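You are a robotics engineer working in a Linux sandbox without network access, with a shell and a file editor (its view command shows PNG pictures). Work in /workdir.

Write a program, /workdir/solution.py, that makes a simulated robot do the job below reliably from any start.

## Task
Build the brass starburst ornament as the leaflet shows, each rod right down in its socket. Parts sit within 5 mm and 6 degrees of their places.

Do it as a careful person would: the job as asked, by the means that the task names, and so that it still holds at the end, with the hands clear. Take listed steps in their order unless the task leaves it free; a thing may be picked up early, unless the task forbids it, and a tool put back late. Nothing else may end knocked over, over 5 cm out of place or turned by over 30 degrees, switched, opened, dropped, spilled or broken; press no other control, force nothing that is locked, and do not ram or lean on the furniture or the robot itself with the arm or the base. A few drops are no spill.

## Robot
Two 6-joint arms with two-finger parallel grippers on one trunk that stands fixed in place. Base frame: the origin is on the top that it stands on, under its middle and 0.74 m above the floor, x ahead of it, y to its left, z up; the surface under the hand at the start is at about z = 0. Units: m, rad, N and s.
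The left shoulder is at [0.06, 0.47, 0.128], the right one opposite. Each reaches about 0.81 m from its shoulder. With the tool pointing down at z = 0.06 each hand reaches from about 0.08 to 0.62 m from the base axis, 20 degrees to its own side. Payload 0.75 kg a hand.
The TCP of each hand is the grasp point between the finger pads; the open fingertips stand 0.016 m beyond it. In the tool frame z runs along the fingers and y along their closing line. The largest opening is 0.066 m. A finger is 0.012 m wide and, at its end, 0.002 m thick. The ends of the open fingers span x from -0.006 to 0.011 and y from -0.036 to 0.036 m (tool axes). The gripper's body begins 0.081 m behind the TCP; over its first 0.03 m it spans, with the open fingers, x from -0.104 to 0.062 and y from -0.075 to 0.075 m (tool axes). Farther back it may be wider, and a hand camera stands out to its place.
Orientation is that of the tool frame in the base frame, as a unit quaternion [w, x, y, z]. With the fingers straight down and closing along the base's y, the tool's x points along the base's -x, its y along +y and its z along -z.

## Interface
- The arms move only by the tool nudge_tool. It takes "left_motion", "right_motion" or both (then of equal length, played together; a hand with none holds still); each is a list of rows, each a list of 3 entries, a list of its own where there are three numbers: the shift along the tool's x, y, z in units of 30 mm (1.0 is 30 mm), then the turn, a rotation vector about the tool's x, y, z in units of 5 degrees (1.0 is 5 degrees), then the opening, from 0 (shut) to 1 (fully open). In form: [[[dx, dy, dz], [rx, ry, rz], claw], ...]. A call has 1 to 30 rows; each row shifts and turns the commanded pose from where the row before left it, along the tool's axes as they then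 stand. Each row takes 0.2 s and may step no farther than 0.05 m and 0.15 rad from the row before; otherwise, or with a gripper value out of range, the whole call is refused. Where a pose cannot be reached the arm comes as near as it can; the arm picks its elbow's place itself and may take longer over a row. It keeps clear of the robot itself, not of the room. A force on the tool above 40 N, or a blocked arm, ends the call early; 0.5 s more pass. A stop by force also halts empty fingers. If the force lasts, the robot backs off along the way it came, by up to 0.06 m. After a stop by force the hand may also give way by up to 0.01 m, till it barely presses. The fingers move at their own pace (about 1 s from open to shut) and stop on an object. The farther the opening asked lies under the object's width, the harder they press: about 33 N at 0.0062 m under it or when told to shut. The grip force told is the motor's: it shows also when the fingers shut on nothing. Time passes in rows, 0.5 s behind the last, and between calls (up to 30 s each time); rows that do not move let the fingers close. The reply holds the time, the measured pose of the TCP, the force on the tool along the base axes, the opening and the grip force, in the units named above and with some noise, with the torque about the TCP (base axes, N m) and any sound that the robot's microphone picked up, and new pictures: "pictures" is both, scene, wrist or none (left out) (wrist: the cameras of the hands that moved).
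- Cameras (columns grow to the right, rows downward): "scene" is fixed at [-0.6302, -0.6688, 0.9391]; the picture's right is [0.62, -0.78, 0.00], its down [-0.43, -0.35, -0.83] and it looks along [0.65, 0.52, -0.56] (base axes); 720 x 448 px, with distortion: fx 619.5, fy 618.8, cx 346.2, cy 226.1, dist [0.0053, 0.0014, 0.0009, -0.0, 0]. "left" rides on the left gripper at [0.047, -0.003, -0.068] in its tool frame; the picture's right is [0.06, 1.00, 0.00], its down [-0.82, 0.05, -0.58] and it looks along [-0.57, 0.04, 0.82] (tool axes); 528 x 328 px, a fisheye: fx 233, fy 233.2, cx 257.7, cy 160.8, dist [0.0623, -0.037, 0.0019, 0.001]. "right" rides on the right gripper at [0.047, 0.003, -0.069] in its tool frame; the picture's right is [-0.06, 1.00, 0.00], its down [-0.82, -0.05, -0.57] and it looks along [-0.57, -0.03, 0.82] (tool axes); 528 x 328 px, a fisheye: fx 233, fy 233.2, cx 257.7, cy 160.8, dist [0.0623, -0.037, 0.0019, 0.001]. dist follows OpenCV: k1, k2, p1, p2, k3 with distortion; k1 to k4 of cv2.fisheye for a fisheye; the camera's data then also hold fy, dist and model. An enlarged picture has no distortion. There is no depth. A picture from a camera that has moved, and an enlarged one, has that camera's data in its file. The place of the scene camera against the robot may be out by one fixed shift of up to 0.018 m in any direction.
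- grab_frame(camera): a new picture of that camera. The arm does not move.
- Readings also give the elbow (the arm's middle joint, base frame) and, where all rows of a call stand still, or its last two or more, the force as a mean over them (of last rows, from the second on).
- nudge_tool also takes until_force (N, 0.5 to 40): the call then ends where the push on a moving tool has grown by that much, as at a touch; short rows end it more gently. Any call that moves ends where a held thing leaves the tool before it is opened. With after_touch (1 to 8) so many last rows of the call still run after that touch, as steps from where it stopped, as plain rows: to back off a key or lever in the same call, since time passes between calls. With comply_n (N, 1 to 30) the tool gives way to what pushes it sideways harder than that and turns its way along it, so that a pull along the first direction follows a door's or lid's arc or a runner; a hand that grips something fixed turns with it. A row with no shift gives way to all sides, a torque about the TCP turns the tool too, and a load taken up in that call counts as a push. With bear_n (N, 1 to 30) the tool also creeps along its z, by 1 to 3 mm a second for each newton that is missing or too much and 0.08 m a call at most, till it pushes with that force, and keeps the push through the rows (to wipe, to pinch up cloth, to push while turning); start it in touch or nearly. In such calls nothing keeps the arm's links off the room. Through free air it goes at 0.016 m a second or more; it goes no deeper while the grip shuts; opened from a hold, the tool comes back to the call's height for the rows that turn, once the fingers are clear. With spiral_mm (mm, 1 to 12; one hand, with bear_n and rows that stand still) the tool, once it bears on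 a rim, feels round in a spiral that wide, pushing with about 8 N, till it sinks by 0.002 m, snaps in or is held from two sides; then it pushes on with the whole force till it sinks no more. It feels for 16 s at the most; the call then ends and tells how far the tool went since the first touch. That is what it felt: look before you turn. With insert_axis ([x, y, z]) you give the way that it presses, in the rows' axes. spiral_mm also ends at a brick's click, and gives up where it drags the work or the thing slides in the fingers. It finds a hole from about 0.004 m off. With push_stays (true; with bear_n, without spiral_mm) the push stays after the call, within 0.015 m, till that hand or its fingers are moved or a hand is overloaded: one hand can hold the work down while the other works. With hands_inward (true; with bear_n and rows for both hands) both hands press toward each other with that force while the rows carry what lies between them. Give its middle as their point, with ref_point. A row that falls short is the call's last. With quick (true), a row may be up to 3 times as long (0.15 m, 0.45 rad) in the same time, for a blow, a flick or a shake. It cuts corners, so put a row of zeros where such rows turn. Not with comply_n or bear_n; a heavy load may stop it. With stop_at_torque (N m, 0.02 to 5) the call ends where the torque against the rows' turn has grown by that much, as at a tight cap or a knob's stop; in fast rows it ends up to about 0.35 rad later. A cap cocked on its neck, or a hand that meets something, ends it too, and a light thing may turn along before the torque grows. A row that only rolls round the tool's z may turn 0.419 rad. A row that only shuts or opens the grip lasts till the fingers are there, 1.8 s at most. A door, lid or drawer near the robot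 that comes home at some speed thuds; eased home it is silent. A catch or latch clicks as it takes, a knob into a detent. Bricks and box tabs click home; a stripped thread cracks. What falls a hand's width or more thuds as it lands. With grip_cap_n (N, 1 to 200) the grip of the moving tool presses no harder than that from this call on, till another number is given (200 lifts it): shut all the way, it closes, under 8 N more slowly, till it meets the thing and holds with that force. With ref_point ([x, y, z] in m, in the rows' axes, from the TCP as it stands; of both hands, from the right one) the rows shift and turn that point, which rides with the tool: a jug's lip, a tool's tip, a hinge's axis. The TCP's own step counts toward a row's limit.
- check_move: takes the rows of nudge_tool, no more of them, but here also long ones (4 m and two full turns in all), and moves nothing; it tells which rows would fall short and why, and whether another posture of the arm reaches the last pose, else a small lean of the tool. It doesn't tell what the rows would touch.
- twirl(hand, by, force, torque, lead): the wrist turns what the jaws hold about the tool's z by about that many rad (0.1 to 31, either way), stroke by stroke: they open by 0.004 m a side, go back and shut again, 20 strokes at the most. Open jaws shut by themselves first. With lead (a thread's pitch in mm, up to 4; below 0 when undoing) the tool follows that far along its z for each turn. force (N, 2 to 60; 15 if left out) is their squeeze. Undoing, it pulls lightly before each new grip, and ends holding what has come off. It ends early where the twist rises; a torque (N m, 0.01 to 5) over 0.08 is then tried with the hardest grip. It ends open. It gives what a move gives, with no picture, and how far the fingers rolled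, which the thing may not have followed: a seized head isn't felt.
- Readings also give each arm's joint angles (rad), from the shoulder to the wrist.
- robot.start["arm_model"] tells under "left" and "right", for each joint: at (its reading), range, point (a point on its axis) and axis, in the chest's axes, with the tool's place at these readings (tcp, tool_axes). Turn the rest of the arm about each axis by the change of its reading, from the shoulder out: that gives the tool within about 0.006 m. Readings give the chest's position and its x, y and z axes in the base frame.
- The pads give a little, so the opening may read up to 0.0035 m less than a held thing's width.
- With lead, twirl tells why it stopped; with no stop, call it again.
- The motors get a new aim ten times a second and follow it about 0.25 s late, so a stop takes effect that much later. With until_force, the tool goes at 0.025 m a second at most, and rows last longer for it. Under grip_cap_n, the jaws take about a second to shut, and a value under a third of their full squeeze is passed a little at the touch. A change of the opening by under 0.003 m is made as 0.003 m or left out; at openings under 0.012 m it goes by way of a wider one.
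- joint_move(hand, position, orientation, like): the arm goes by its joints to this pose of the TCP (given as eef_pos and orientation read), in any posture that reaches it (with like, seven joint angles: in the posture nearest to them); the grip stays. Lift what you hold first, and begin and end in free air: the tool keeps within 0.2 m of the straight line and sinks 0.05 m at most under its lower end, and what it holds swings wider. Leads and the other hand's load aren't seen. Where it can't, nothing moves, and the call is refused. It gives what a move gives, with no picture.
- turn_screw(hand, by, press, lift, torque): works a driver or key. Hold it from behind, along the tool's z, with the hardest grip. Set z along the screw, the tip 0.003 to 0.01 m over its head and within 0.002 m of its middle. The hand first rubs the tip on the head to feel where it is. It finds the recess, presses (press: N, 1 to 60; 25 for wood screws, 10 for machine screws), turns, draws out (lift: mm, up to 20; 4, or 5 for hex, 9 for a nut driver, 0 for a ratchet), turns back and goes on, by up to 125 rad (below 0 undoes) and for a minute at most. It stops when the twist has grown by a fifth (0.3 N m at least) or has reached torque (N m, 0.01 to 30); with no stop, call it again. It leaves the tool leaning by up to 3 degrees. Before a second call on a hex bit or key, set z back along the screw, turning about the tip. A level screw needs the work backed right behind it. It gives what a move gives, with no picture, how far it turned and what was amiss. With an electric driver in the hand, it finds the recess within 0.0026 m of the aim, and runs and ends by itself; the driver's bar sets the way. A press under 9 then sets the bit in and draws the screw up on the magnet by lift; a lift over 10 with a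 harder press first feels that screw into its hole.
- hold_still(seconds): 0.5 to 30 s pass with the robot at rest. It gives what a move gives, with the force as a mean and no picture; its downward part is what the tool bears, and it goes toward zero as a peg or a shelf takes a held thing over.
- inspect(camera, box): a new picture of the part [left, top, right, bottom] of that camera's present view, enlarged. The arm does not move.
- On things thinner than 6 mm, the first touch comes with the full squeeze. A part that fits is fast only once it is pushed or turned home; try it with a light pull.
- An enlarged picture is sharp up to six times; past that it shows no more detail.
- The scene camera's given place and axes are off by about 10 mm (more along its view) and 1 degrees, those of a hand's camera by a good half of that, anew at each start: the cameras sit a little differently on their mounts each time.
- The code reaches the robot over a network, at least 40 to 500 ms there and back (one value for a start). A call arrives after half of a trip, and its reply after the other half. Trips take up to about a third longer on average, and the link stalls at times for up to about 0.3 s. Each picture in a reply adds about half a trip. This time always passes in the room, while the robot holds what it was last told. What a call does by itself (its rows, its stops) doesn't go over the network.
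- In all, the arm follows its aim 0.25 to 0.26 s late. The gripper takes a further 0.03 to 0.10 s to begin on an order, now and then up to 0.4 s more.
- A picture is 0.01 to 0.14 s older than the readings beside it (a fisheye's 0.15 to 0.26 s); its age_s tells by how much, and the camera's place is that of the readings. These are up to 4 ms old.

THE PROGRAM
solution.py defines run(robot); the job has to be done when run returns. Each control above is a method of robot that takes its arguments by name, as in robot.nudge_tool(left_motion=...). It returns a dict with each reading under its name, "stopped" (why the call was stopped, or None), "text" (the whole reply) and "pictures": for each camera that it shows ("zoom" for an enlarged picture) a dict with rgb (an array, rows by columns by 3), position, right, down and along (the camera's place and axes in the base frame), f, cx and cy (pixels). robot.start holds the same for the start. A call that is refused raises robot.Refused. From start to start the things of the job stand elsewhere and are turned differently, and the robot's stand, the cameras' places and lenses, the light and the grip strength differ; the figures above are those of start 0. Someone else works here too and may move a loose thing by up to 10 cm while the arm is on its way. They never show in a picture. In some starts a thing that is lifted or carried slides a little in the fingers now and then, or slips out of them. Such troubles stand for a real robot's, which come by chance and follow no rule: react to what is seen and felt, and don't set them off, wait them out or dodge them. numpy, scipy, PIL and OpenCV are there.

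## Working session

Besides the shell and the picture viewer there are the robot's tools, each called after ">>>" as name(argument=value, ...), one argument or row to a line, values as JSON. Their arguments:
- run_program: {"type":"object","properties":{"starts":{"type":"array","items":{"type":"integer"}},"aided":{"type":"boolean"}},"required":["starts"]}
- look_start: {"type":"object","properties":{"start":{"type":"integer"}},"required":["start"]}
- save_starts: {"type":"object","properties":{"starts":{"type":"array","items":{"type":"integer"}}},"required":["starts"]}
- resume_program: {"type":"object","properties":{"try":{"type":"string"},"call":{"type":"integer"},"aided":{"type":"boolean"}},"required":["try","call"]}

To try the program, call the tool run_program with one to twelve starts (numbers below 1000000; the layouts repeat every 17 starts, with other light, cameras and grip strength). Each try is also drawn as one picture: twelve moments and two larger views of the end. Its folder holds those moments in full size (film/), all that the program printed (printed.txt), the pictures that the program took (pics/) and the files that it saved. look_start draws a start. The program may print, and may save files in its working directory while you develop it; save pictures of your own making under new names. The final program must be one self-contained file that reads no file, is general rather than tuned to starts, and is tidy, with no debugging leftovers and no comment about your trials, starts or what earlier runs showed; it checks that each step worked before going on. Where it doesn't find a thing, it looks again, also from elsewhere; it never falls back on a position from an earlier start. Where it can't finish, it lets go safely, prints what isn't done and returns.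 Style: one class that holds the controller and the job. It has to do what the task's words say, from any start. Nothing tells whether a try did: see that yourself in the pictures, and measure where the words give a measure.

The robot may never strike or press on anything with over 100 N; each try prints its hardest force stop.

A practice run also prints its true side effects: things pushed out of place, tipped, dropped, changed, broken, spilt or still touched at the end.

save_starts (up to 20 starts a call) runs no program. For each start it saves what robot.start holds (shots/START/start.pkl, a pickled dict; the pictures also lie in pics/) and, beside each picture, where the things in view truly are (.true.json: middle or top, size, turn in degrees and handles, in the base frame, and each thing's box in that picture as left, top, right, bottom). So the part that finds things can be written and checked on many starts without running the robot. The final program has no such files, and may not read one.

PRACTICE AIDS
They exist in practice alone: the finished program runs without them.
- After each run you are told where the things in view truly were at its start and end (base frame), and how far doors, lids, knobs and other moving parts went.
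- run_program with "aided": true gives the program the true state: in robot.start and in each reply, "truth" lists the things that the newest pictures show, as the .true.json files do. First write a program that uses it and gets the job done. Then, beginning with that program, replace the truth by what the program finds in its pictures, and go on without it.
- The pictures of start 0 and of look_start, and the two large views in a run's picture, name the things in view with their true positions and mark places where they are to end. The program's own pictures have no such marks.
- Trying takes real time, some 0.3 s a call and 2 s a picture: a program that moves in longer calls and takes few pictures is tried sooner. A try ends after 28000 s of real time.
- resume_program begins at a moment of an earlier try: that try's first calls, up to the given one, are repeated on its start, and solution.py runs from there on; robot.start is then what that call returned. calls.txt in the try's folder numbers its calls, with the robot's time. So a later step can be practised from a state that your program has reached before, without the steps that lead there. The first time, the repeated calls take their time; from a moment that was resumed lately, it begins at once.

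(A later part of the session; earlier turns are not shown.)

```bash
cd /workdir/dev; cat vis.py kin.py models.py
```

```text
from types import SimpleNamespace as Rod, SimpleNamespace as Sight

import cv2
import numpy as np
from scipy.optimize import linear_sum_assignment
from scipy.spatial.transform import Rotation

UP = np.array([0.0, 0.0, 1.0])

def unit(v):
    v = np.asarray(v, float)
    return v / (np.linalg.norm(v, axis=-1, keepdims=True) + 1e-12)

def turn(v):
    return Rotation.from_rotvec(np.array(v, float)).as_matrix()

def turn_of(R):
    return Rotation.from_matrix(np.array(R[:3, :3])).as_rotvec()

def pose(R=np.eye(3), p=(0, 0, 0)):
    T = np.eye(4)
    T[:3, :3], T[:3, 3] = R, p
    return T

def inv(T):
    return pose(T[:3, :3].T, -T[:3, :3].T @ T[:3, 3])

def apply(T, X):
    return np.asarray(X) @ T[:3, :3].T + T[:3, 3]

def frame(z, x_hint=(0.83, 0.55, 0.1)):
    z = unit(z)
    x = unit(np.asarray(x_hint, float) - z * np.dot(x_hint, z))
    return np.c_[x, np.cross(z, x), z]

def ring(axis, n):
    w = (np.arange(n) + 0.5) * 2 * np.pi / n
    return np.c_[np.cos(w), np.sin(w)] @ frame(axis)[:, :2].T

def view_of(picture, blur=0.8):
    rgb = cv2.GaussianBlur(np.asarray(picture["rgb"], np.float32), (0, 0), blur)
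    glare = np.float32(rgb.min(2) > 238)
    rgb = rgb * (110 / max(float(np.mean(rgb)), 30)) + 15
    root = 2 * np.sqrt(rgb)
    view = {k: picture.get(k) for k in ("f", "cx", "cy", "dist", "model")}
    view.update(fy=picture.get("fy", picture["f"]), size=np.array(rgb.shape[1::-1]), log=np.log(rgb), glare=glare,
                gx=cv2.Sobel(root, -1, 1, 0) / 8, gy=cv2.Sobel(root, -1, 0, 1) / 8)
    return view

def project(view, Y):
    Y = np.asarray(Y)
    if view.get("model") == "fisheye":
        r = np.hypot(Y[..., 0], Y[..., 1]) + 1e-12
        t = np.arctan2(r, Y[..., 2])
        scale = t * np.polyval(np.r_[view["dist"][::-1], 1], np.minimum(t, 1.3) ** 2) / r
    else:
        scale = 1 / np.maximum(Y[..., 2], 1e-3)
    return Y[..., :2] * scale[..., None] * [view["f"], view["fy"]] + [view["cx"], view["cy"]]

def in_view(view, px, margin=3):
    return ((px > margin) & (px < view["size"] - 1 - margin)).all(-1)

def sample(image, px):
    if not np.size(px):
        return np.zeros(np.shape(px)[:-1] + image.shape[2:])
    return cv2.remap(image, np.asarray(px, np.float32), None, cv2.INTER_LINEAR, borderMode=cv2.BORDER_REPLICATE)

def edge(X, along, out, sign=0.0):
    """Outline points as rows: place, tangent, outward normal, and +1 where the outside is brighter."""
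    return np.c_[X, np.broadcast_to(along, X.shape), np.broadcast_to(out, X.shape), np.full(len(X), sign)]

def side_outline(eye, origin, axis, radius, stations):
    e = eye - origin - axis * np.dot(eye - origin, axis)
    k = min(radius / (np.linalg.norm(e) + 1e-9), 1)
    normals = [unit(e) * k + s * np.cross(axis, unit(e)) * np.sqrt(1 - k * k) for s in (1, -1)]
    return np.vstack([edge(origin + np.outer(stations, axis) + radius * n, axis, n) for n in normals])

def end_outline(eye, centre, axis, radius, fillet, n):
    u = ring(axis, n)
    core = centre - axis * fillet + u * (radius - fillet)
    across, ahead = ((eye - core) * u).sum(1), (eye - core) @ axis
    out = unit(u * abs(ahead)[:, None] + np.outer(abs(across), axis))
    return edge(core + fillet * out, np.cross(axis, u), out)[across * ahead < 0]

def ray_hits(X, eye, cylinders):
    """For each point and cylinder (origin, axis, length, radius): does it stand between point and eye?"""
    A, U, length, radius = cylinders[:, :3], cylinders[:, 3:6], cylinders[:, 6], cylinders[:, 7]
    V = eye - X
    pa, va = X @ U.T - (A * U).sum(1), V @ U.T
    va = np.where(abs(va) < 1e-12, 1e-12, va)
    a = (V * V).sum(1)[:, None] - va ** 2 + 1e-15
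    b = (X * V).sum(1)[:, None] - V @ A.T - pa * va
    c = (X * X).sum(1)[:, None] - 2 * X @ A.T + (A * A).sum(1) - pa ** 2 - radius ** 2
    root = np.sqrt(np.maximum(b * b - a * c, 0))
    s0, s1 = -pa / va, (length - pa) / va
    enter = np.maximum(np.maximum((-b - root) / a, np.minimum(s0, s1)), 0)
    leave = np.minimum(np.minimum((-b + root) / a, np.maximum(s0, s1)), 1)
    return enter < leave

def trace(view, T, E):
    """Pixels and outward picture normals of outline points, for the thing's pose T in the camera."""
    Y = apply(T, E[:, :3])
    px = project(view, Y)
    t = unit(project(view, Y + 1e-4 * E[:, 3:6] @ T[:3, :3].T) - px)
    n = np.c_[t[:, 1], -t[:, 0]]
    out = project(view, Y + 1e-4 * E[:, 6:9] @ T[:3, :3].T) - px
    return Y, px, n * np.where((out * n).sum(1) < 0, -1, 1)[:, None]

def contrast(view, px, n, sign, offsets):
    q = px[:, None] + offsets[None, :, None] * n[:, None]
    g = sample(view["gx"], q) * n[:, None, :1] + sample(view["gy"], q) * n[:, None, 1:]
    light = g.mean(2)
    hue = np.linalg.norm(g - light[..., None], axis=2)
    return np.where(sign[:, None] > 0, np.maximum(light, 0) * 1.5, np.hypot(light, 2 * hue))

def measure(view, T, E, sigma):
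    Y, px, n = trace(view, T, E)
    s = np.linspace(-2.5 * sigma, 2.5 * sigma, int(max(21, 7 * sigma)))
    e = contrast(view, px, n, E[:, 9], s)
    w = (e / (1 + e / 1.5)) ** 3 * np.exp(-0.5 * (s / sigma) ** 2) + 1e-9
    w /= w.sum(1, keepdims=True)
    shift = w @ s
    spread = w @ s ** 2 - shift ** 2
    weight = np.minimum((w * e).sum(1) / 0.35, 1) ** 2 / (1 + 2 * spread / sigma ** 2) * in_view(view, px)
    return Y, px, n, shift, weight

def fit(view, outline, T, prior, information, sigmas):
    """Pulls the pose T (thing in camera) onto the picture's edges; gives it with its information matrix."""
    H = information
    for sigma in sigmas:
        E = outline(T)
        if len(E) < 10:
            break
        Y, px, n, shift, weight = measure(view, T, E, sigma)
        g = np.stack([((project(view, Y + 1e-5 * a) - px) * n).sum(1) / 1e-5 for a in np.eye(3)], 1)
        J = np.c_[np.cross(Y - T[:3, 3], g), g]
        off = np.r_[turn_of(T[:3, :3] @ prior[:3, :3].T), T[:3, 3] - prior[:3, 3]]
        step = np.zeros(6)
        for _ in range(3):
            w = weight / (1 + ((shift - J @ step) / (0.6 * sigma)) ** 2) / sigma ** 2
            H = J.T @ (J * w[:, None]) + information
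            step = np.linalg.solve(H, 1.25 * J.T @ (w * shift) - information @ off)
        T = pose(turn(step[:3]) @ T[:3, :3], T[:3, 3] + step[3:])
    return T, H

def evidence(view, T, E):
    """For each outline point: has the picture an edge right there, and could it show one?"""
    _, px, n = trace(view, T, E)
    s = np.arange(-5, 5.1, 0.5)
    e = contrast(view, px, n, E[:, 9], s)
    near, far = e[:, abs(s) <= 1].max(1), e[:, abs(s) >= 2.5].mean(1)
    peak = abs(s[abs(s) <= 2.5][e[:, abs(s) <= 2.5].argmax(1)]) <= 1
    found = peak & (near > 0.1) & (near > 1.3 * far)
    blinded = sample(view["glare"], np.stack([px - 2 * n, px + 2 * n], 1)).min(1) > 0.5
    return found, in_view(view, px) & (found | ~blinded)

def support(view, T, E, least=1):
    """The share of the outline that the picture bears out, counted over at least so many points."""
    found, fair = evidence(view, T, E)
    return (found & fair).sum() / max(fair.sum(), least)

def doubt(angle, place):
    return np.diag(1 / np.r_[np.radians(angle) * np.ones(3), place * np.ones(3)] ** 2)

def sweep(view, camera, E, xs, ys):
    """For each shift (x, y) of an outline over the table, how well the picture's edges match it."""
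    shifts = np.stack([*np.meshgrid(xs, ys, indexing="ij"), np.zeros((len(xs), len(ys)))], -1) @ camera[:3, :3]
    total = np.zeros(shifts.shape[:2], np.float32)
    for point, tangent in zip(apply(inv(camera), E[:, :3]), E[:, 3:6] @ camera[:3, :3]):
        px = project(view, point + shifts)
        t = np.float32(unit(project(view, point + shifts + 1e-4 * tangent) - px))
        gx, gy = sample(view["gx"], px), sample(view["gy"], px)
        across, along = [np.linalg.norm(g, axis=2) for g in (gx * t[..., 1:] - gy * t[..., :1], gx * t[..., :1] + gy * t[..., 1:])]
        total += (across - along) / (across + along + 0.6) * in_view(view, px)
    return total / len(E)

SIDE = {"left": 1, "right": -1}
UPPER_ARM, ELBOW_SET, FOREARM, HAND = 0.3059, 0.1962, 0.3, 0.1998

def spin(axis, angle):
    angle = np.asarray(angle, float)
    i, j = (axis + 1) % 3, (axis + 2) % 3
    R = np.zeros(angle.shape + (3, 3))
    R[..., axis, axis] = 1
    R[..., i, i] = R[..., j, j] = np.cos(angle)
    R[..., j, i], R[..., i, j] = np.sin(angle), -np.sin(angle)
    return R

def shoulder(hand):
    return np.array([0.06, 0.47 * SIDE[hand], 0.128])

def chain(hand, q):
    """Elbow, wrist and tool pose for joint angles q (or for an array of them)."""
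    q, s = np.asarray(q, float), -SIDE[hand]
    waist = spin(2, s * q[..., 0])
    elbow = shoulder(hand) + UPPER_ARM * (waist @ spin(1, q[..., 1] + ELBOW_SET))[..., 2]
    fore = waist @ spin(1, q[..., 1] + q[..., 2])
    wrist = elbow + FOREARM * fore[..., 2]
    T = np.zeros(q.shape[:-1] + (4, 4))
    T[..., :3, :3] = fore @ spin(2, s * q[..., 3]) @ spin(1, q[..., 4]) @ spin(2, s * q[..., 5])
    T[..., :3, 3], T[..., 3, 3] = wrist + HAND * T[..., :3, 2], 1
    return elbow, wrist, T

def forward(hand, q):
    return chain(hand, q)[2]

def backward(hand, T):
    """Joint angles (elbow up, wrist not flipped) for tool poses, and the wrist's distance from the shoulder."""
    s = -SIDE[hand]
    w = T[..., :3, 3] - HAND * T[..., :3, 2] - shoulder(hand)
    span = np.linalg.norm(w, axis=-1)
    bend = np.arccos(np.clip((span ** 2 - UPPER_ARM ** 2 - FOREARM ** 2) / (2 * UPPER_ARM * FOREARM), -1, 1))
    heading = np.arctan2(w[..., 1], w[..., 0])
    upper = np.arccos(w[..., 2] / span) - np.arctan2(FOREARM * np.sin(bend), UPPER_ARM + FOREARM * np.cos(bend))
    R = np.swapaxes(spin(2, heading) @ spin(1, upper + bend), -1, -2) @ T[..., :3, :3]
    return np.stack([s * heading, upper - ELBOW_SET, bend + ELBOW_SET, s * np.arctan2(R[..., 1, 2], R[..., 0, 2]),
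                     np.arccos(np.clip(R[..., 2, 2], -1, 1)), s * np.arctan2(R[..., 2, 1], -R[..., 2, 0])], -1), span

BALL_Z, BALL_R, STEM_R = 0.105, 0.0236, 0.0069
BASE_TOP, BASE_R, BASE_FILLET = -0.0555, 0.059, 0.0015
MOUTH, TUBE_R, LIP, BORE_R, CHAMFER = 0.046, 0.00526, 0.0006, 0.00334, 0.00144
RINGS = {"gold": [(0, 0)], "black": [(26, 60 * k) for k in range(6)], "white": [(52, 30 + 60 * k) for k in range(6)]}
KINDS = [kind for kind, sockets in RINGS.items() for _ in sockets]
AXES = np.array([spin(2, np.radians(a)) @ spin(1, np.radians(t)) @ UP for sockets in RINGS.values() for t, a in sockets])
LENGTH = {"gold": 0.15, "black": 0.125, "white": 0.1}
HEAD_R, HEAD_LENGTH, HEAD_FILLET, SHAFT_R, TIP_FILLET = 0.0073, 0.022, 0.0037, 0.0029, 0.0008
SEAT = 0.024
BLOCK_TOP, ROD_FOOT = 0.04, 0.008

def cylinder(origin, axis, length, radius):
    return np.r_[origin, axis, length, radius][None]

def rod_solid(T, kind, pad=0.0):
    """A rod's frame lies on its head's end, with z running to its tip."""
    return np.r_[cylinder(T[:3, 3] - pad * T[:3, 2], T[:3, 2], HEAD_LENGTH + 2 * pad, HEAD_R + pad),
                 cylinder(T[:3, 3], T[:3, 2], LENGTH[kind] + pad, SHAFT_R + pad)]

def seated(socket):
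    return pose(frame(-AXES[socket]), AXES[socket] * (SEAT + LENGTH[KINDS[socket]]))

STAND_SOLID = np.vstack([cylinder(np.zeros(3), a, MOUTH, TUBE_R) for a in AXES]
                        + [cylinder(UP * BASE_TOP, UP, -BASE_TOP, STEM_R),
                           cylinder(-UP * BALL_Z, UP, BALL_Z + BASE_TOP - BASE_FILLET, BASE_R - 0.0005)])

def standing(kind, x, y):
    return pose(frame(-UP), [x, y, ROD_FOOT + LENGTH[kind]])

def lying(kind, middle, heading):
    """A rod's pose when it lies flat on the table, its x axis pointing down."""
    R = spin(2, heading) @ spin(1, np.pi / 2 + (HEAD_R - SHAFT_R) / LENGTH[kind])
    return pose(R, np.r_[middle[:2] - R[:2, 2] * LENGTH[kind] / 2, HEAD_R])

def stand_outline(eye, filled, others):
    """The stand's visible edges in its own frame (origin in the ball); the last column numbers the sockets."""
    parts = []
    for i, axis in enumerate(AXES):
        u = ring(axis, 20)
        bore = edge(axis * (MOUTH - CHAMFER) + BORE_R * u, np.cross(axis, u), u, 1)
        ray = unit(eye - bore[:, :3])
        slope = np.maximum(ray @ axis, 0.01)[:, None]
        open_to_eye = np.linalg.norm(BORE_R * u + (ray / slope - axis) * CHAMFER, axis=1) < TUBE_R - LIP - 0.0001
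        E = np.vstack([bore[open_to_eye & (i not in filled)], end_outline(eye, axis * MOUTH, axis, TUBE_R, LIP, 28),
                       side_outline(eye, np.zeros(3), axis, TUBE_R, np.linspace(BALL_R + 0.003, MOUTH - 0.002, 9))])
        parts.append(np.c_[E, np.full(len(E), i)])
    u, k = ring(eye, 80), BALL_R / np.linalg.norm(eye)
    out = unit(eye) * k + u * np.sqrt(1 - k * k)
    E = np.vstack([edge(BALL_R * out, np.cross(unit(eye), u), out),
                   end_outline(eye, UP * BASE_TOP, UP, BASE_R, BASE_FILLET, 200),
                   side_outline(eye, np.zeros(3), UP, BASE_R, np.linspace(0.004 - BALL_Z, BASE_TOP - 0.004, 12)),
                   side_outline(eye, np.zeros(3), UP, STEM_R, np.linspace(-0.047, -0.026, 8))])
    E = np.vstack(parts + [np.c_[E, np.full(len(E), -1)]])
    X = E[:, :3] + 0.0002 * E[:, 6:9]
    hit = ray_hits(X, eye, np.vstack([STAND_SOLID, *others]))
    own = np.flatnonzero(E[:, 10] >= 0)
    hit[own, E[own, 10].astype(int)] = False
    ahead = (X * unit(eye - X)).sum(1)
    return E[~hit.any(1) & ~((ahead < 0) & ((X * X).sum(1) - ahead ** 2 < BALL_R ** 2))]

def rod_outline(eye, shown, others=()):
    """A rod's visible edges in its own frame, over the length that is shown."""
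    o = np.zeros(3)
    head = np.vstack([end_outline(eye, o, -UP, HEAD_R, HEAD_FILLET, 64),
                      end_outline(eye, UP * HEAD_LENGTH, UP, HEAD_R, HEAD_FILLET, 64),
                      side_outline(eye, o, UP, HEAD_R, np.linspace(HEAD_FILLET, HEAD_LENGTH - HEAD_FILLET, 12))])
    shaft = np.vstack([side_outline(eye, o, UP, SHAFT_R, np.arange(HEAD_LENGTH + 0.001, shown - 0.001, 0.002)),
                       end_outline(eye, UP * shown, UP, SHAFT_R, TIP_FILLET, 40)])
    solid = np.r_[cylinder(UP * 0.001, UP, HEAD_LENGTH - 0.002, HEAD_R), cylinder(o, UP, shown, SHAFT_R)]
    E = np.vstack([head[~ray_hits(head[:, :3], eye, solid[1:])[:, 0]], shaft[~ray_hits(shaft[:, :3], eye, solid[:1])[:, 0]]])
    return E[~ray_hits(E[:, :3], eye, np.vstack(others)).any(1)] if len(others) else E

def leaflet_outline():
    w, h = LEAFLET_SIZE
    corners = np.array([[-w / 2, 0, 0], [w / 2, 0, 0], [w / 2, h, 0], [-w / 2, h, 0]])
    return np.vstack([edge(a + np.outer(np.linspace(0.04, 0.96, 14), b - a), unit(b - a), np.cross(unit(b - a), UP))
                      for a, b in zip(corners, np.roll(corners, -1, 0))])

def moved_edges(T, E):
    return np.c_[apply(T, E[:, :3]), E[:, 3:6] @ T[:3, :3].T, E[:, 6:9] @ T[:3, :3].T, E[:, 9:]]

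def moved_solids(T, solids):
    return np.c_[apply(T, solids[:, :3]), solids[:, 3:6] @ T[:3, :3].T, solids[:, 6:]]

def finger_corners(side, width):
    """In the tool frame: along the inner lower edge to the tip, across it, and back along the outer upper edge."""
    return np.array([[-0.0099, 0.0028, -0.0142], [0.0007, -0.0001, 0.0158], [0.0106, -0.0001, 0.016],
                     [0.0106, 0.0015, 0.016], [0.0155, 0.0129, -0.009]]) * [1, side, 1] + [0, side * width / 2, 0]

def finger_outline(width):
    parts = []
    for s in (1, -1):
        c = finger_corners(s, width)
        for a, b, out, n in zip(c, c[1:], ([-1, -s, 0], [0, -s, 0.3], [1, 0, 1], [1, s, 1]), (18, 16, 4, 24)):
            parts.append(edge(a + np.outer(np.linspace(0.1, 0.9, n), b - a), unit(b - a), unit(out), 1))
    return np.vstack(parts)

def behind_fingers(eye, X, width, pad=0.001):
    """Which points (tool frame) the fingers hide from the eye, taking them as a screen through their outline."""
    flat = lambda P: np.c_[-(P - eye)[:, 0], (P - eye)[:, 1]] / np.maximum((P - eye)[:, 2:], 1e-3)
    p, hidden = flat(X), np.zeros(len(X), bool)
    for s in (1, -1):
        c = flat(finger_corners(s, width) + [pad, -s * pad, 0])
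        inside = np.ones(len(X), bool)
        for a, b in zip(c, c[1:]):
            inside &= s * ((b - a)[0] * (p - a)[:, 1] - (b - a)[1] * (p - a)[:, 0]) <= 0
        hidden |= inside
    return hidden & (X[:, 2] > 0.012)

def hunt(view, outline, guesses, reach, keep):
    """Slides each guess's outline over the picture by up to reach pixels; gives the poses that match best."""
    if "maps" not in view:
        view["maps"] = []
        for a in np.arange(8) * np.pi / 4:
            g = view["gx"] * np.float32(np.cos(a)) + view["gy"] * np.float32(np.sin(a))
            light = g.mean(2)
            for e in (np.hypot(light, 2 * np.linalg.norm(g - light[..., None], axis=2)), np.maximum(light, 0) * 2):
                e = cv2.resize(e / (e + 0.6), None, fx=1 / 3, fy=1 / 3, interpolation=cv2.INTER_AREA)
                view["maps"].append(cv2.GaussianBlur(e, (0, 0), 0.8) - cv2.GaussianBlur(e, (0, 0), 4) * 0.8)
    r = int(reach / 3) + 1
    maps = np.pad(np.array(view["maps"]), ((0, 0), (2 * r, 2 * r), (2 * r, 2 * r)))
    found = []
    for T in guesses:
        E = outline(T)
        _, px, n = trace(view, T, E)
        use = in_view(view, px, 4 - 3 * r)
        layer = 2 * (np.round(np.arctan2(n[:, 1], n[:, 0]) / (np.pi / 4)).astype(int) % 8) + (E[:, 9] > 0)
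        score = np.zeros((2 * r + 1, 2 * r + 1), np.float32)
        for (x, y), k in zip(np.round((px[use] - 1) / 3).astype(int) + r, layer[use]):
            score += maps[k, y:y + 2 * r + 1, x:x + 2 * r + 1]
        dy, dx = np.unravel_index(score.argmax(), score.shape)
        moved = T.copy()
        depth = np.mean(apply(T, E[:, :3])[:, 2]) if len(E) else 0
        moved[:2, 3] += np.array([dx - r, dy - r]) * 3 * depth / view["f"]
        found.append((float(score.max()) / np.sqrt(max(len(E), 1)), moved))
    return [T for _, T in sorted(found, key=lambda f: -f[0])[:keep]]

def slant_of(grip):
    return np.arctan2(grip[0, 2], grip[2, 2])

def swung(grip, angles, station=HEAD_LENGTH / 2):
    """A rod's poses in the tool after it has swung between the pads, about a point so far from its head's end."""
    pivot = apply(grip, UP * station)
    T = np.tile(pose(p=pivot), np.shape(angles) + (1, 1))
    T[..., :3, :3] = spin(1, angles)
    return T @ pose(p=-pivot) @ pose(frame(grip[:3, 2], np.cross([0, 1, 0], grip[:3, 2])), grip[:3, 3])

def likely_tips(view, mount, grip, kind):
    """Scans along a held rod's image for cross edges that end a smooth stretch: how clear each is, and its grip."""
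    eye, w = mount[:3, 3], np.linspace(-0.9, 0.9, 21)
    sight = apply(grip, UP * HEAD_LENGTH / 2) - eye
    end_on = np.arctan2(sight[0], sight[2]) - slant_of(grip)
    side = -np.sign(end_on)
    grips = swung(grip, end_on + side * np.radians(np.arange(0, 85, 0.05)))
    arc = np.stack([side * SHAFT_R * np.cos(w), SHAFT_R * np.sin(w), np.full(21, LENGTH[kind] - 0.0003), np.ones(21)])
    X = np.swapaxes(grips @ arc, 1, 2)[..., :3]
    px = project(view, apply(inv(mount), X))
    d = np.float32(unit(np.gradient(px, axis=0)))
    g = (sample(view["gx"], px) * d[..., :1] + sample(view["gy"], px) * d[..., 1:]).mean(1)
    light = g.mean(1)
    bare = in_view(view, px).all(1) & ~ray_hits(X[:, 10], eye, rod_solid(grip, kind, 0.0002)[:1])[:, 0]
    strength = np.hypot(light, 2 * np.linalg.norm(g - light[:, None], axis=1)) * bare
    behind = np.lib.stride_tricks.sliding_window_view(strength[:-21], 120).max(1)
    clearness = strength[140:] * bare[100:-40] / (behind + 0.05)
    return [(clearness[i], grips[140 + i]) for i, _ in peaks(np.float32(clearness[:, None] - 1), 21, 4)]
```

```bash
cd /workdir/dev; sed -n 1,330p job.py
```

```text
    def open_view(self, hand, blur):
        """A whole picture of the hand's camera with the edges of the open fingers and of the lens's rim taken out."""
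        view, camera = self.glance(hand, blur)
        tips = project(view, apply(inv(self.mount[hand]), [finger_corners(s, self.width[hand])[1] for s in (1, -1)]))
        x, y = np.meshgrid(*map(np.arange, view["size"]))
        below = y - tips[:, 1].min() + 8
        free = (below < 0) | (abs(x - tips[:, 0].mean()) < 0.35 * np.ptp(tips[:, 0]) + 0.2 * below)
        free &= np.hypot(x - view["cx"], y - view["cy"]) < 0.93 * view["cx"]
        view["gx"][~free] = view["gy"][~free] = 0
        return view, camera

    def find_leaflet(self, hand):
        """Looks for the leaflet ahead of this hand, so that the arms can keep clear of it."""
        self.claw[hand], views = FULL_OPENING, []
        for pitch, heading, x, y in ((0.35, 0.15, 0.29, 0.28), (0.75, 0.35, 0.3, 0.24)):
            R = spin(2, heading * SIDE[hand]) @ spin(1, np.pi - pitch)
            self.travel(hand, pose(R, [x, y * SIDE[hand], 0.345]))
            views.append(self.open_view(hand, 2.0))
        xs, ys = np.arange(0.25, 0.65, 0.005), SIDE[hand] * np.arange(0.1, 0.6, 0.005)
        best = 0, None
        for yaw in np.radians(np.arange(-126, -53, 2)):
            T = pose(spin(2, yaw) @ spin(0, LEAFLET_LEAN))
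            score = sum(sweep(view, camera, moved_edges(T, leaflet_outline()), xs, ys) for view, camera in views)
            i, j = np.unravel_index(score.argmax(), score.shape)
            best = max(best, (score[i, j], shifted(T, [xs[i], ys[j], 0])), key=lambda b: b[0])
        [self.note("leaflet", hand, best[0], apply(best[1], [0, LEAFLET_SIZE[1] / 2, 0]), np.degrees(np.arctan2(best[1][1, 0], best[1][0, 0])), view=view, items=[(inv(camera) @ best[1], leaflet_outline())]) for view, camera in views]
        if best[0] > 0.2:
            self.boxes["leaflet"] = best[1] @ pose(p=[0, LEAFLET_SIZE[1] / 2, -0.1]), np.r_[LEAFLET_SIZE / 2, 0.1] + 0.01

    # Finding rods

    def rod_edges(self, hand, kind, shown, others=()):
        """A rod's outline for a pose in this hand's camera, less what the fingers and other solids hide."""
        base = inv(self.camera(hand))

        def outline(T):
            solids = [moved_solids(inv(T) @ base, np.vstack(others))] if len(others) else []
            return self.unhidden(hand, T, rod_outline(inv(T)[:3, 3], shown, solids))
        return outline

    @staticmethod
    def fit_rod(view, outline, guess, information, reach=0):
        """Fits a rod near a guess (pose in the camera): the fit's support and the pose."""
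        starts = [guess]
        if reach:
            leans = np.radians([-2.8, -1.4, 0, 1.4, 2.8])
            starts += hunt(view, outline, [shifted(guess, k * guess[:3, 3]) @ pose(turn([a, b, 0]))
                                           for k in (-0.05, 0, 0.05) for a in leans for b in leans], reach, 6)
        fits = [fit(view, outline, T, T, information, (4, 3, 2.5, 2, 1.5, 1.5))[0] for T in starts]
        return max(((support(view, T, outline(T), 40), T) for T in fits), key=lambda f: f[0])

    @staticmethod
    def head_kind(view, T, shown):
        """Tells a rod's kind from its head's colours against the block round its foot (T: its pose in the camera)."""
        centre = apply(T, UP * 0.005)
        disc = np.vstack([ring(centre, 24) * r for r in np.linspace(0.3, 1, 5) * 0.0058])
        head, block = [sample(view["log"], project(view, X)[None])[0]
                       for X in (centre + disc, apply(T, UP * shown + ring(UP, 48) * 0.015))]
        yellow = np.median(head[:, 1] - head[:, 2]) - (np.median(block[:, 1]) - np.median(block[:, 2]))
        dark = np.percentile(head[:, 1], 15) - np.median(block[:, 1])
        return "gold" if yellow > 0.1 else "black" if dark < -0.3 else "white"

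    def spot_standing(self, hand, middle):
        """The rods that the hand's camera sees standing round a place."""
        view = self.zoom(hand, middle + CORNERS * [0.08, 0.13, 0.04], 8)
        camera, offsets, found = self.camera(hand), np.arange(-0.17, 0.17, 0.0015), []
        for kind, length in LENGTH.items():
            T, shown = standing(kind, *middle[:2]), length + ROD_FOOT - BLOCK_TOP
            outline = self.rod_edges(hand, kind, shown)
            E = moved_edges(T, rod_outline(apply(inv(T), camera[:3, 3]), shown)[::4])
            for i, j in peaks(sweep(view, camera, E, offsets, offsets) - 0.1, 15, 14):
                guess = inv(camera) @ shifted(T, [offsets[i], offsets[j], 0])
                share, seen = self.fit_rod(view, outline, guess, doubt(0.8, 0.002))
                if share > 0.66 and self.head_kind(view, seen, shown) == kind:
                    place = standing(kind, *apply(camera @ seen, UP * 0.01)[:2])
                    found.append(Rod(kind=kind, pose=place, shown=shown, rest=hand, share=share))
        self.note("spot", hand, " ".join(f"{r.kind[0]}{r.share:.2f}@{r.pose[0, 3]:.3f},{r.pose[1, 3]:.3f}" for r in found), view=view, items=[(inv(camera) @ r.pose, self.rod_edges(hand, r.kind, r.shown)(inv(camera) @ r.pose)) for r in found])
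        return found

    def survey(self, hand, looks):
        """Lists the rods in the block on this hand's side, from one steep look and some slanting ones."""
        self.take_turn(hand)
        self.claw[hand] = FULL_OPENING
        self.travel(hand, self.home(hand))
        middle, found, eyes = np.array([0.29, 0.33 * SIDE[hand], 0.085]), [], [self.camera(hand)[:3, 3]]
        for look in range(looks):
            if look:
                poses = self.lookouts(hand, middle, 0.22, (20, 35))
                self.look_anew(hand, poses[abs(poses[:, 1, 1]) > 0.6], eyes)
            found += self.spot_standing(hand, middle)
            rods = []
            for rod in sorted(found, key=lambda rod: -rod.share):
                sights = sum(np.linalg.norm((rod.pose - other.pose)[:3, 3]) < 0.01 for other in found)
                new = all(np.linalg.norm((rod.pose - other.pose)[:2, 3]) > 0.03 for other in rods)
                if new and (rod.share > 0.8 or sights > 1 or not look):
                    rods.append(rod)
            self.stock = [rod for rod in self.stock if rod.rest != hand] + rods
            if len(rods) > 2:
                middle[:2] = np.mean([rod.pose[:2, 3] for rod in rods], 0)
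        self.sites[hand] += [rod.pose[:2, 3] for rod in rods]
        if self.sites[hand]:
            centre, size, angle = cv2.minAreaRect(np.float32(self.sites[hand]) * 1000)
            self.boxes[hand] = (pose(spin(2, np.radians(angle)), np.r_[centre, 0] / 1000),
                                np.r_[np.array(size) / 2000 + 0.025, BLOCK_TOP])
        self.note("stock", hand, [rod.kind for rod in rods])

    def known_solids(self, pad):
        """The brass parts of the stand and all rods that are accounted for, as cylinders."""
        S = self.stand()
        brass = np.vstack([STAND_SOLID[:-1], cylinder(-0.018 * UP, UP, 0.036, BALL_R), cylinder(BASE_TOP * UP, UP, 0.004, 0.016)])
        rods = [(rod.pose, rod.kind) for rod in self.stock] + [(S @ seated(i), KINDS[i]) for i in self.filled]
        return np.vstack([moved_solids(S, brass + pad * np.r_[np.zeros(6), 1, 1])] + [rod_solid(*rod, pad) for rod in rods])

    def scan(self, kind, place, distance, tilts, eyes):
        """Looks at a place with a hand that can get there, for a stray rod. Gives a list of that sight, or of none."""
        for hand in sorted(SIDE, key=lambda h: -place[1] * SIDE[h] - 0.1 * (h == self.working)):
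            self.claw[hand] = FULL_OPENING
            poses = self.lookouts(hand, place, distance, tilts, 0.17 * distance)
            if len(poses) and place[1] * SIDE[hand] > -0.15:
                self.take_turn(hand)
                self.look_anew(hand, poses, eyes)
                view, camera = self.zoom(hand, place + CORNERS * [0.12, 0.12, 0], 0), self.camera(hand)
                leaflet = [box for name, box in self.boxes.items() if name == "leaflet"]
                solids = [self.known_solids(0.001), moved_solids(self.stand(), STAND_SOLID[-1:])]
                self.note("scan", hand, place, [s[1] for s in streaks(view, camera, place, self.known_solids(0.005), leaflet)], view=view)
                return [Sight(view=view, camera=camera, outline=self.rod_edges(hand, kind, LENGTH[kind], solids),
                              streaks=streaks(view, camera, place, self.known_solids(0.005), leaflet))]
        return []

    def examine(self, kind, sight, place):
        """Looks at a streak from close by and from several sides: how much it is like a rod, and the rod's pose."""
        sights, eyes, (score, T) = [sight], [sight.camera[:3, 3]], (0, None)
        for tilts in ((15, 30), (15, 30), (30, 45), (0, 15, 30), (30, 45)):
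            new = self.scan(kind, place, 0.21, tilts, eyes)
            if not new:
                break
            sights += new
            score, T = triangulate(sights, LENGTH[kind], [T] if score else [])
            self.note("lying", score, *([apply(T, np.outer([0.011, LENGTH[kind]], UP)).ravel() * 1000] if score else []), view=new[0].view, items=[(inv(new[0].camera) @ T, new[0].outline(inv(new[0].camera) @ T))] if score else [])
            if score > 0.45:
                place = np.maximum(apply(T, UP * LENGTH[kind] * 0.4), [-1, -1, 0])
            if len(sights) > 2 and not 0.06 * len(sights) + 0.1 < score < 0.7:
                break
        return score, T

    def search(self, kind, centre, radius, tilts):
        """Looks for a fallen rod on the table and in the ornament, outward from a place, and takes it into the stock."""
        places = [np.array([x, y, 0]) for x in np.arange(0, 0.6, 0.13) for y in np.arange(-0.52, 0.5, 0.13)]
        places += [centre * [1, 1, 0]] + [self.stand()[:3, 3] + height * UP for height in (-0.04, 0.01, 0.06)]
        examined, eyes, (score, T) = [], [], (0, None)
        for place in sorted(places, key=lambda place: np.linalg.norm((place - centre)[:2]) + place[2]):
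            if score > 0.65 or np.linalg.norm((place - centre)[:2]) > radius:
                continue
            for sight in self.scan(kind, place, 0.26, tilts, eyes if place[2] else []):
                for _, middle, _ in sight.streaks:
                    if score <= 0.65 and all(np.linalg.norm(middle - other) > 0.04 for other in examined):
                        examined.append(middle)
                        score, T = max((score, T), self.examine(kind, sight, middle), key=lambda f: f[0])
        if score > 0.5:
            ends = apply(T, np.outer([0, LENGTH[kind]], UP))
            if ends[:, 2].min() < 0.015 and np.ptp(ends[:, 2]) < 0.03:
                T = lying(kind, ends.mean(0), np.arctan2(T[1, 2], T[0, 2]))
            else:
                T = pose(frame(T[:3, 2], -UP + 0.001), T[:3, 3] + UP * max(SHAFT_R - ends[:, 2].min(), 0))
            self.stock.append(Rod(kind=kind, pose=T, shown=LENGTH[kind], rest="table", share=1))

    def see_socket(self, hand, view, S, socket, least=0.6):
        """How far the rod in a socket stands proud, by this picture; None where it shows no rod there."""
        kind, axis, stand = KINDS[socket], AXES[socket], inv(self.camera(hand)) @ S
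        others = [moved_solids(stand, rod_solid(seated(i), KINDS[i], 0.002)) for i in self.filled - {socket}]
        whole = self.rod_edges(hand, kind, LENGTH[kind] + SEAT - MOUTH)

        def outline(T):
            E = whole(T)
            return E[~ray_hits(3 * apply(T, E[:, :3]), np.zeros(3), np.vstack(others)).any(1)] if others else E

        def worth(T):
            E = outline(T)
            return min(support(view, T, E[E[:, 2] <= HEAD_LENGTH], 50), support(view, T, E, 70))

        pivot = pose(p=axis * (SEAT + MOUTH) / 2)
        guesses = [stand @ pivot @ pose(turn(lean)) @ inv(pivot) @ shifted(seated(socket), axis * lift)
                   for lean in np.r_[[[0, 0, 0]], 0.035 * ring(axis, 8)] for lift in (0, 0.007, 0.014, 0.02)]
        starts = hunt(view, outline, guesses, 0.003 * view["f"] / guesses[0][2, 3], 4)
        T = max((self.fit_rod(view, outline, T, doubt(1.2, 0.003))[1] for T in starts), key=worth)
        seen = inv(stand) @ T
        lift = np.linalg.norm(seen[:3, 3]) - SEAT - LENGTH[kind]
        askew = np.linalg.norm(np.cross([unit(seen[:3, 3]), seen[:3, 2]], axis), axis=1).max()
        socket == self.target and self.note("socket", socket, worth(T), np.degrees(askew), lift * 1000, view=view, items=[(T, outline(T))])
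        return lift if worth(T) > least and askew < 0.08 and abs(lift - 0.009) < 0.016 else None

    def review(self):
        """Looks at the ornament from several sides to learn which sockets hold a rod, and which of these stand proud."""
        hand, lifts, eyes = self.working, [[] for _ in KINDS], []
        self.claw[hand] = FULL_OPENING
        for look in range(5):
            if look >= 2 and all(len(seen) >= 2 for i, seen in enumerate(lifts) if seen or i in self.filled):
                break
            self.look_anew(hand, self.lookouts(hand, self.stand()[:3, 3] + 0.07 * UP, 0.2, (15, 30, 45), 0.04), eyes)
            S = self.see_stand(hand)
            if S is not None:
                view = self.zoom(hand, [apply(S @ seated(i), -0.025 * UP) for i in range(len(KINDS))] + [S[:3, 3]], 6)
                for socket, seen in enumerate(lifts):
                    seen += [lift for lift in [self.see_socket(hand, view, S, socket)] if lift is not None]
        if self.filled and not any(lifts):
            self.stand_moved = True
            raise RuntimeError("the ornament is not where it was")
        present = {i for i, seen in enumerate(lifts) if len(seen) + (i in self.filled) >= 2}
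        self.filled = {i for i in present if min(lifts[i]) < 0.005}
        self.stock = [rod for rod in self.stock if rod.rest != "socket"]
        for i in present - self.filled:
            T = self.stand() @ seated(i) @ pose(p=-np.median(lifts[i]) * UP)
            self.stock.append(Rod(kind=KINDS[i], pose=T, shown=LENGTH[KINDS[i]] + SEAT - MOUTH, rest="socket", share=1))
        self.reviewed = True
        self.note("REVIEW", sorted(self.filled), sorted(present - self.filled), [np.round(np.array(s) * 1000).tolist() for s in lifts])

    def empty(self, kind):
        return [i for i, other in enumerate(KINDS) if other == kind and i not in self.filled]

    def lacking(self, kind):
        return sum(rod.kind == kind for rod in self.stock) < len(self.empty(kind))

    def restock(self, kind):
        """Looks for rods that are not accounted for: in the ornament, in the blocks and on the table."""
        if not self.reviewed:
            self.review()
        if self.lacking(kind) and self.fallen is not None:
            self.search(kind, self.fallen, 0.3, (0, 15, 30))
        for hand in sorted(SIDE, key=lambda h: h != self.working):
            if self.lacking(kind):
                self.survey(hand, 3)
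        if self.lacking(kind):
            self.search(kind, self.stand()[:3, 3], 1, self.random.choice([15, 25, 35, 45], 2))
        if self.lacking(kind):
            self.vain_searches += 1
            raise RuntimeError(f"a {kind}-tipped rod is nowhere to be seen")

    def note(self, *words, view=None, items=()): pass

    # Choosing a way

    def grasp(self, hand, rod, grip, like=None):
        """The best way to take a rod with this grip, with the wrist about like this: its cost, and the tool's pose."""
        flat, opening = is_flat(rod), opening_for(rod, grip)
        grasps, cost = rod.pose @ ROLLS @ inv(grip), np.zeros(len(ROLLS))
        if flat:
            # The fingertips stop at the surface under the rod, and have to reach past its axis.
            station = station_of(grip)
            floor = apply(rod.pose, UP * station)[2] - np.interp(station, (HEAD_LENGTH, rod.shown), (HEAD_R, SHAFT_R))
            tips = np.vstack([finger_corners(side, opening)[1:4] for side in (1, -1)])
            lowest = (grasps[:, 2, :3] @ tips.T).min(1) + grasps[:, 2, 3]
            back = np.maximum(floor - 0.0003 - lowest, 0) / np.maximum(-grasps[:, 2, 2], 0.01)
            grasps = shifted(grasps, -back[:, None] * grasps[:, :3, 2])
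            cost = 3 * steep(8 * (back - 0.0036)) + 1000 * back
        lifted = shifted(grasps, lift_of(rod, rod.pose))
        q, spare = self.joints(hand, np.array([grasps, grasps @ pose(p=-0.045 * UP), lifted]))
        gap = self.clearance(hand, q, hand_spheres(opening), self.obstacles(hand, rod, False), flat).min(0)
        cost += steep(0.01 - spare.min(0)) + 1000 * (spare.min(0) < 0) + steep(0.014 - gap)
        if like is not None:
            cost += 0.2 * np.linalg.norm((q[0] - like) * [0, 0, 0, 1, 1, 0.5], axis=1)
        best = np.argmin(cost)
        self.last = spare.min(0)[best], gap[best], best * 15, back[best] if flat else 0
        return cost[best], grasps[best]

    def approach(self, hand, socket, grip, filled, rod=None):
        """The best way to bring a rod to a socket with this grip: its cost, and the tool's pose over the socket."""
        S = self.stand()
        obstacles = np.vstack([self.obstacles(hand, rod, False)]
                              + [rod_capsules(S @ seated(i), KINDS[i]) for i in filled - self.filled])
        solids = np.vstack([STAND_SOLID[-1:]] + [rod_solid(seated(i), KINDS[i], 0.002) for i in filled])
        mouth = np.outer(MOUTH + np.linspace(-0.005, 0.015, 5), AXES[socket])
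        down = S @ seated(socket) @ ROLLS @ inv(grip)
        hover = shifted(down, S[:3, :3] @ AXES[socket] * (MOUTH + HOVER - SEAT))
        q, spare = self.joints(hand, np.array([down, hover]))
        gap = self.clearance(hand, q, hand_spheres(NEAR_OPENING), obstacles).min(0)
        eyes = apply(inv(S), (hover @ self.mount[hand])[:, :3, 3])
        hidden = np.array([ray_hits(mouth, eye, solids).any(1).mean() for eye in eyes])
        cost = steep(0.016 - spare.min(0)) + steep(0.016 - gap) + 2 * hidden + 0.05 * (q[1][:, [3, 5]] ** 2).sum(1)
        best = np.argmin(cost)
        self.last = spare.min(0)[best], gap[best], q[1][best]
        return cost[best], hover[best]

    def way(self, rod, socket, filled):
        """The best hand and grip to bring a rod to a socket: the cost, the hand, the grip and the pose over the socket."""
        flat, ways = is_flat(rod), []
        for hand in hands_for(rod):
            for slant in LYING_SLANTS if flat else SLANTS[rod.kind]:
                grip = grip_of(slant, TIP_GRIP_POINT if flat else GRIP_POINT)
                cost, hover = self.approach(hand, socket, grip, filled, rod)
                cost += self.grasp(hand, rod, grip)[0] + min((slant / 18) ** 2, 2.5 + abs(slant) / 30)
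                ways.append((cost, hand, grip, hover))
        return min(ways, key=lambda way: way[0])

    def choose(self, kind):
        """Pairs a ring's rods with its empty sockets. Gives the pair to do next: stray rods and hard sockets first."""
        sockets = self.empty(kind)
        rods = sorted((rod for rod in self.stock if rod.kind == kind), key=lambda rod: -rod.share)[:len(sockets)]
        ways = [[self.way(rod, i, self.filled | set(sockets) - {i}) for i in sockets] for rod in rods]
        costs = np.array([[way[0] for way in row] for row in ways])
        i, j = max(zip(*linear_sum_assignment(costs)),
                   key=lambda p: (rods[p[0]].rest not in SIDE, ways[p[0]][p[1]][1] == self.working, costs[p]))
        return rods[i], sockets[j]

    # Taking a rod

    def pick(self, hand, rod, grip, like=None):
        """Takes a rod, looking twice on the way down, and lifts it."""
        flat, stray, opening = is_flat(rod), rod.rest == "table", opening_for(rod, grip)
        cost, grasp = self.grasp(hand, rod, grip, like)
        self.note("PICK", hand, rod.kind, rod.rest, rod.pose[:3, 3], np.degrees(slant_of(grip)), girth(grip), cost, *self.last)
        self.take_turn(hand)
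        if cost < HOPELESS:
            self.claw[hand] = opening
            self.travel(hand, grasp @ pose(p=-0.045 * UP))
        self.stock = [other for other in self.stock if other is not rod]
        self.fallen, self.reviewed = apply(rod.pose, UP * 0.05) if stray else None, False
        if cost >= HOPELESS:
            raise RuntimeError("there is no room to take the rod")
        seen, grip = rod.pose, inv(grasp) @ rod.pose
        try:
            for back, reach in ((0.012, 170), (0.004 * flat, 20)):
                view = self.zoom(hand, apply(seen, np.outer([0, rod.shown], UP)), 42 if reach > 20 else 28)
                outline, camera = self.rod_edges(hand, rod.kind, rod.shown), self.camera(hand)
                score, T = self.fit_rod(view, outline, inv(camera) @ seen, doubt(1.2, 0.004), reach)
                self.note("pick", score, ((camera @ T)[:3, 3] - seen[:3, 3]) * 1000, np.degrees((camera @ T)[:3, 2] - seen[:3, 2]), view=view, items=[(T, outline(T))])
                seen = camera @ T
                if score < 0.5 or abs(seen[2, 3] - rod.pose[2, 3]) > (0.02 if stray else 0.012):
                    raise RuntimeError("the rod is not where it was")
                grasp = pose(frame(seen[:3, 2], rod.pose[:3, 0]), seen[:3, 3]) @ inv(grip)
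                self.glide(hand, grasp @ pose(p=-back * UP))
```

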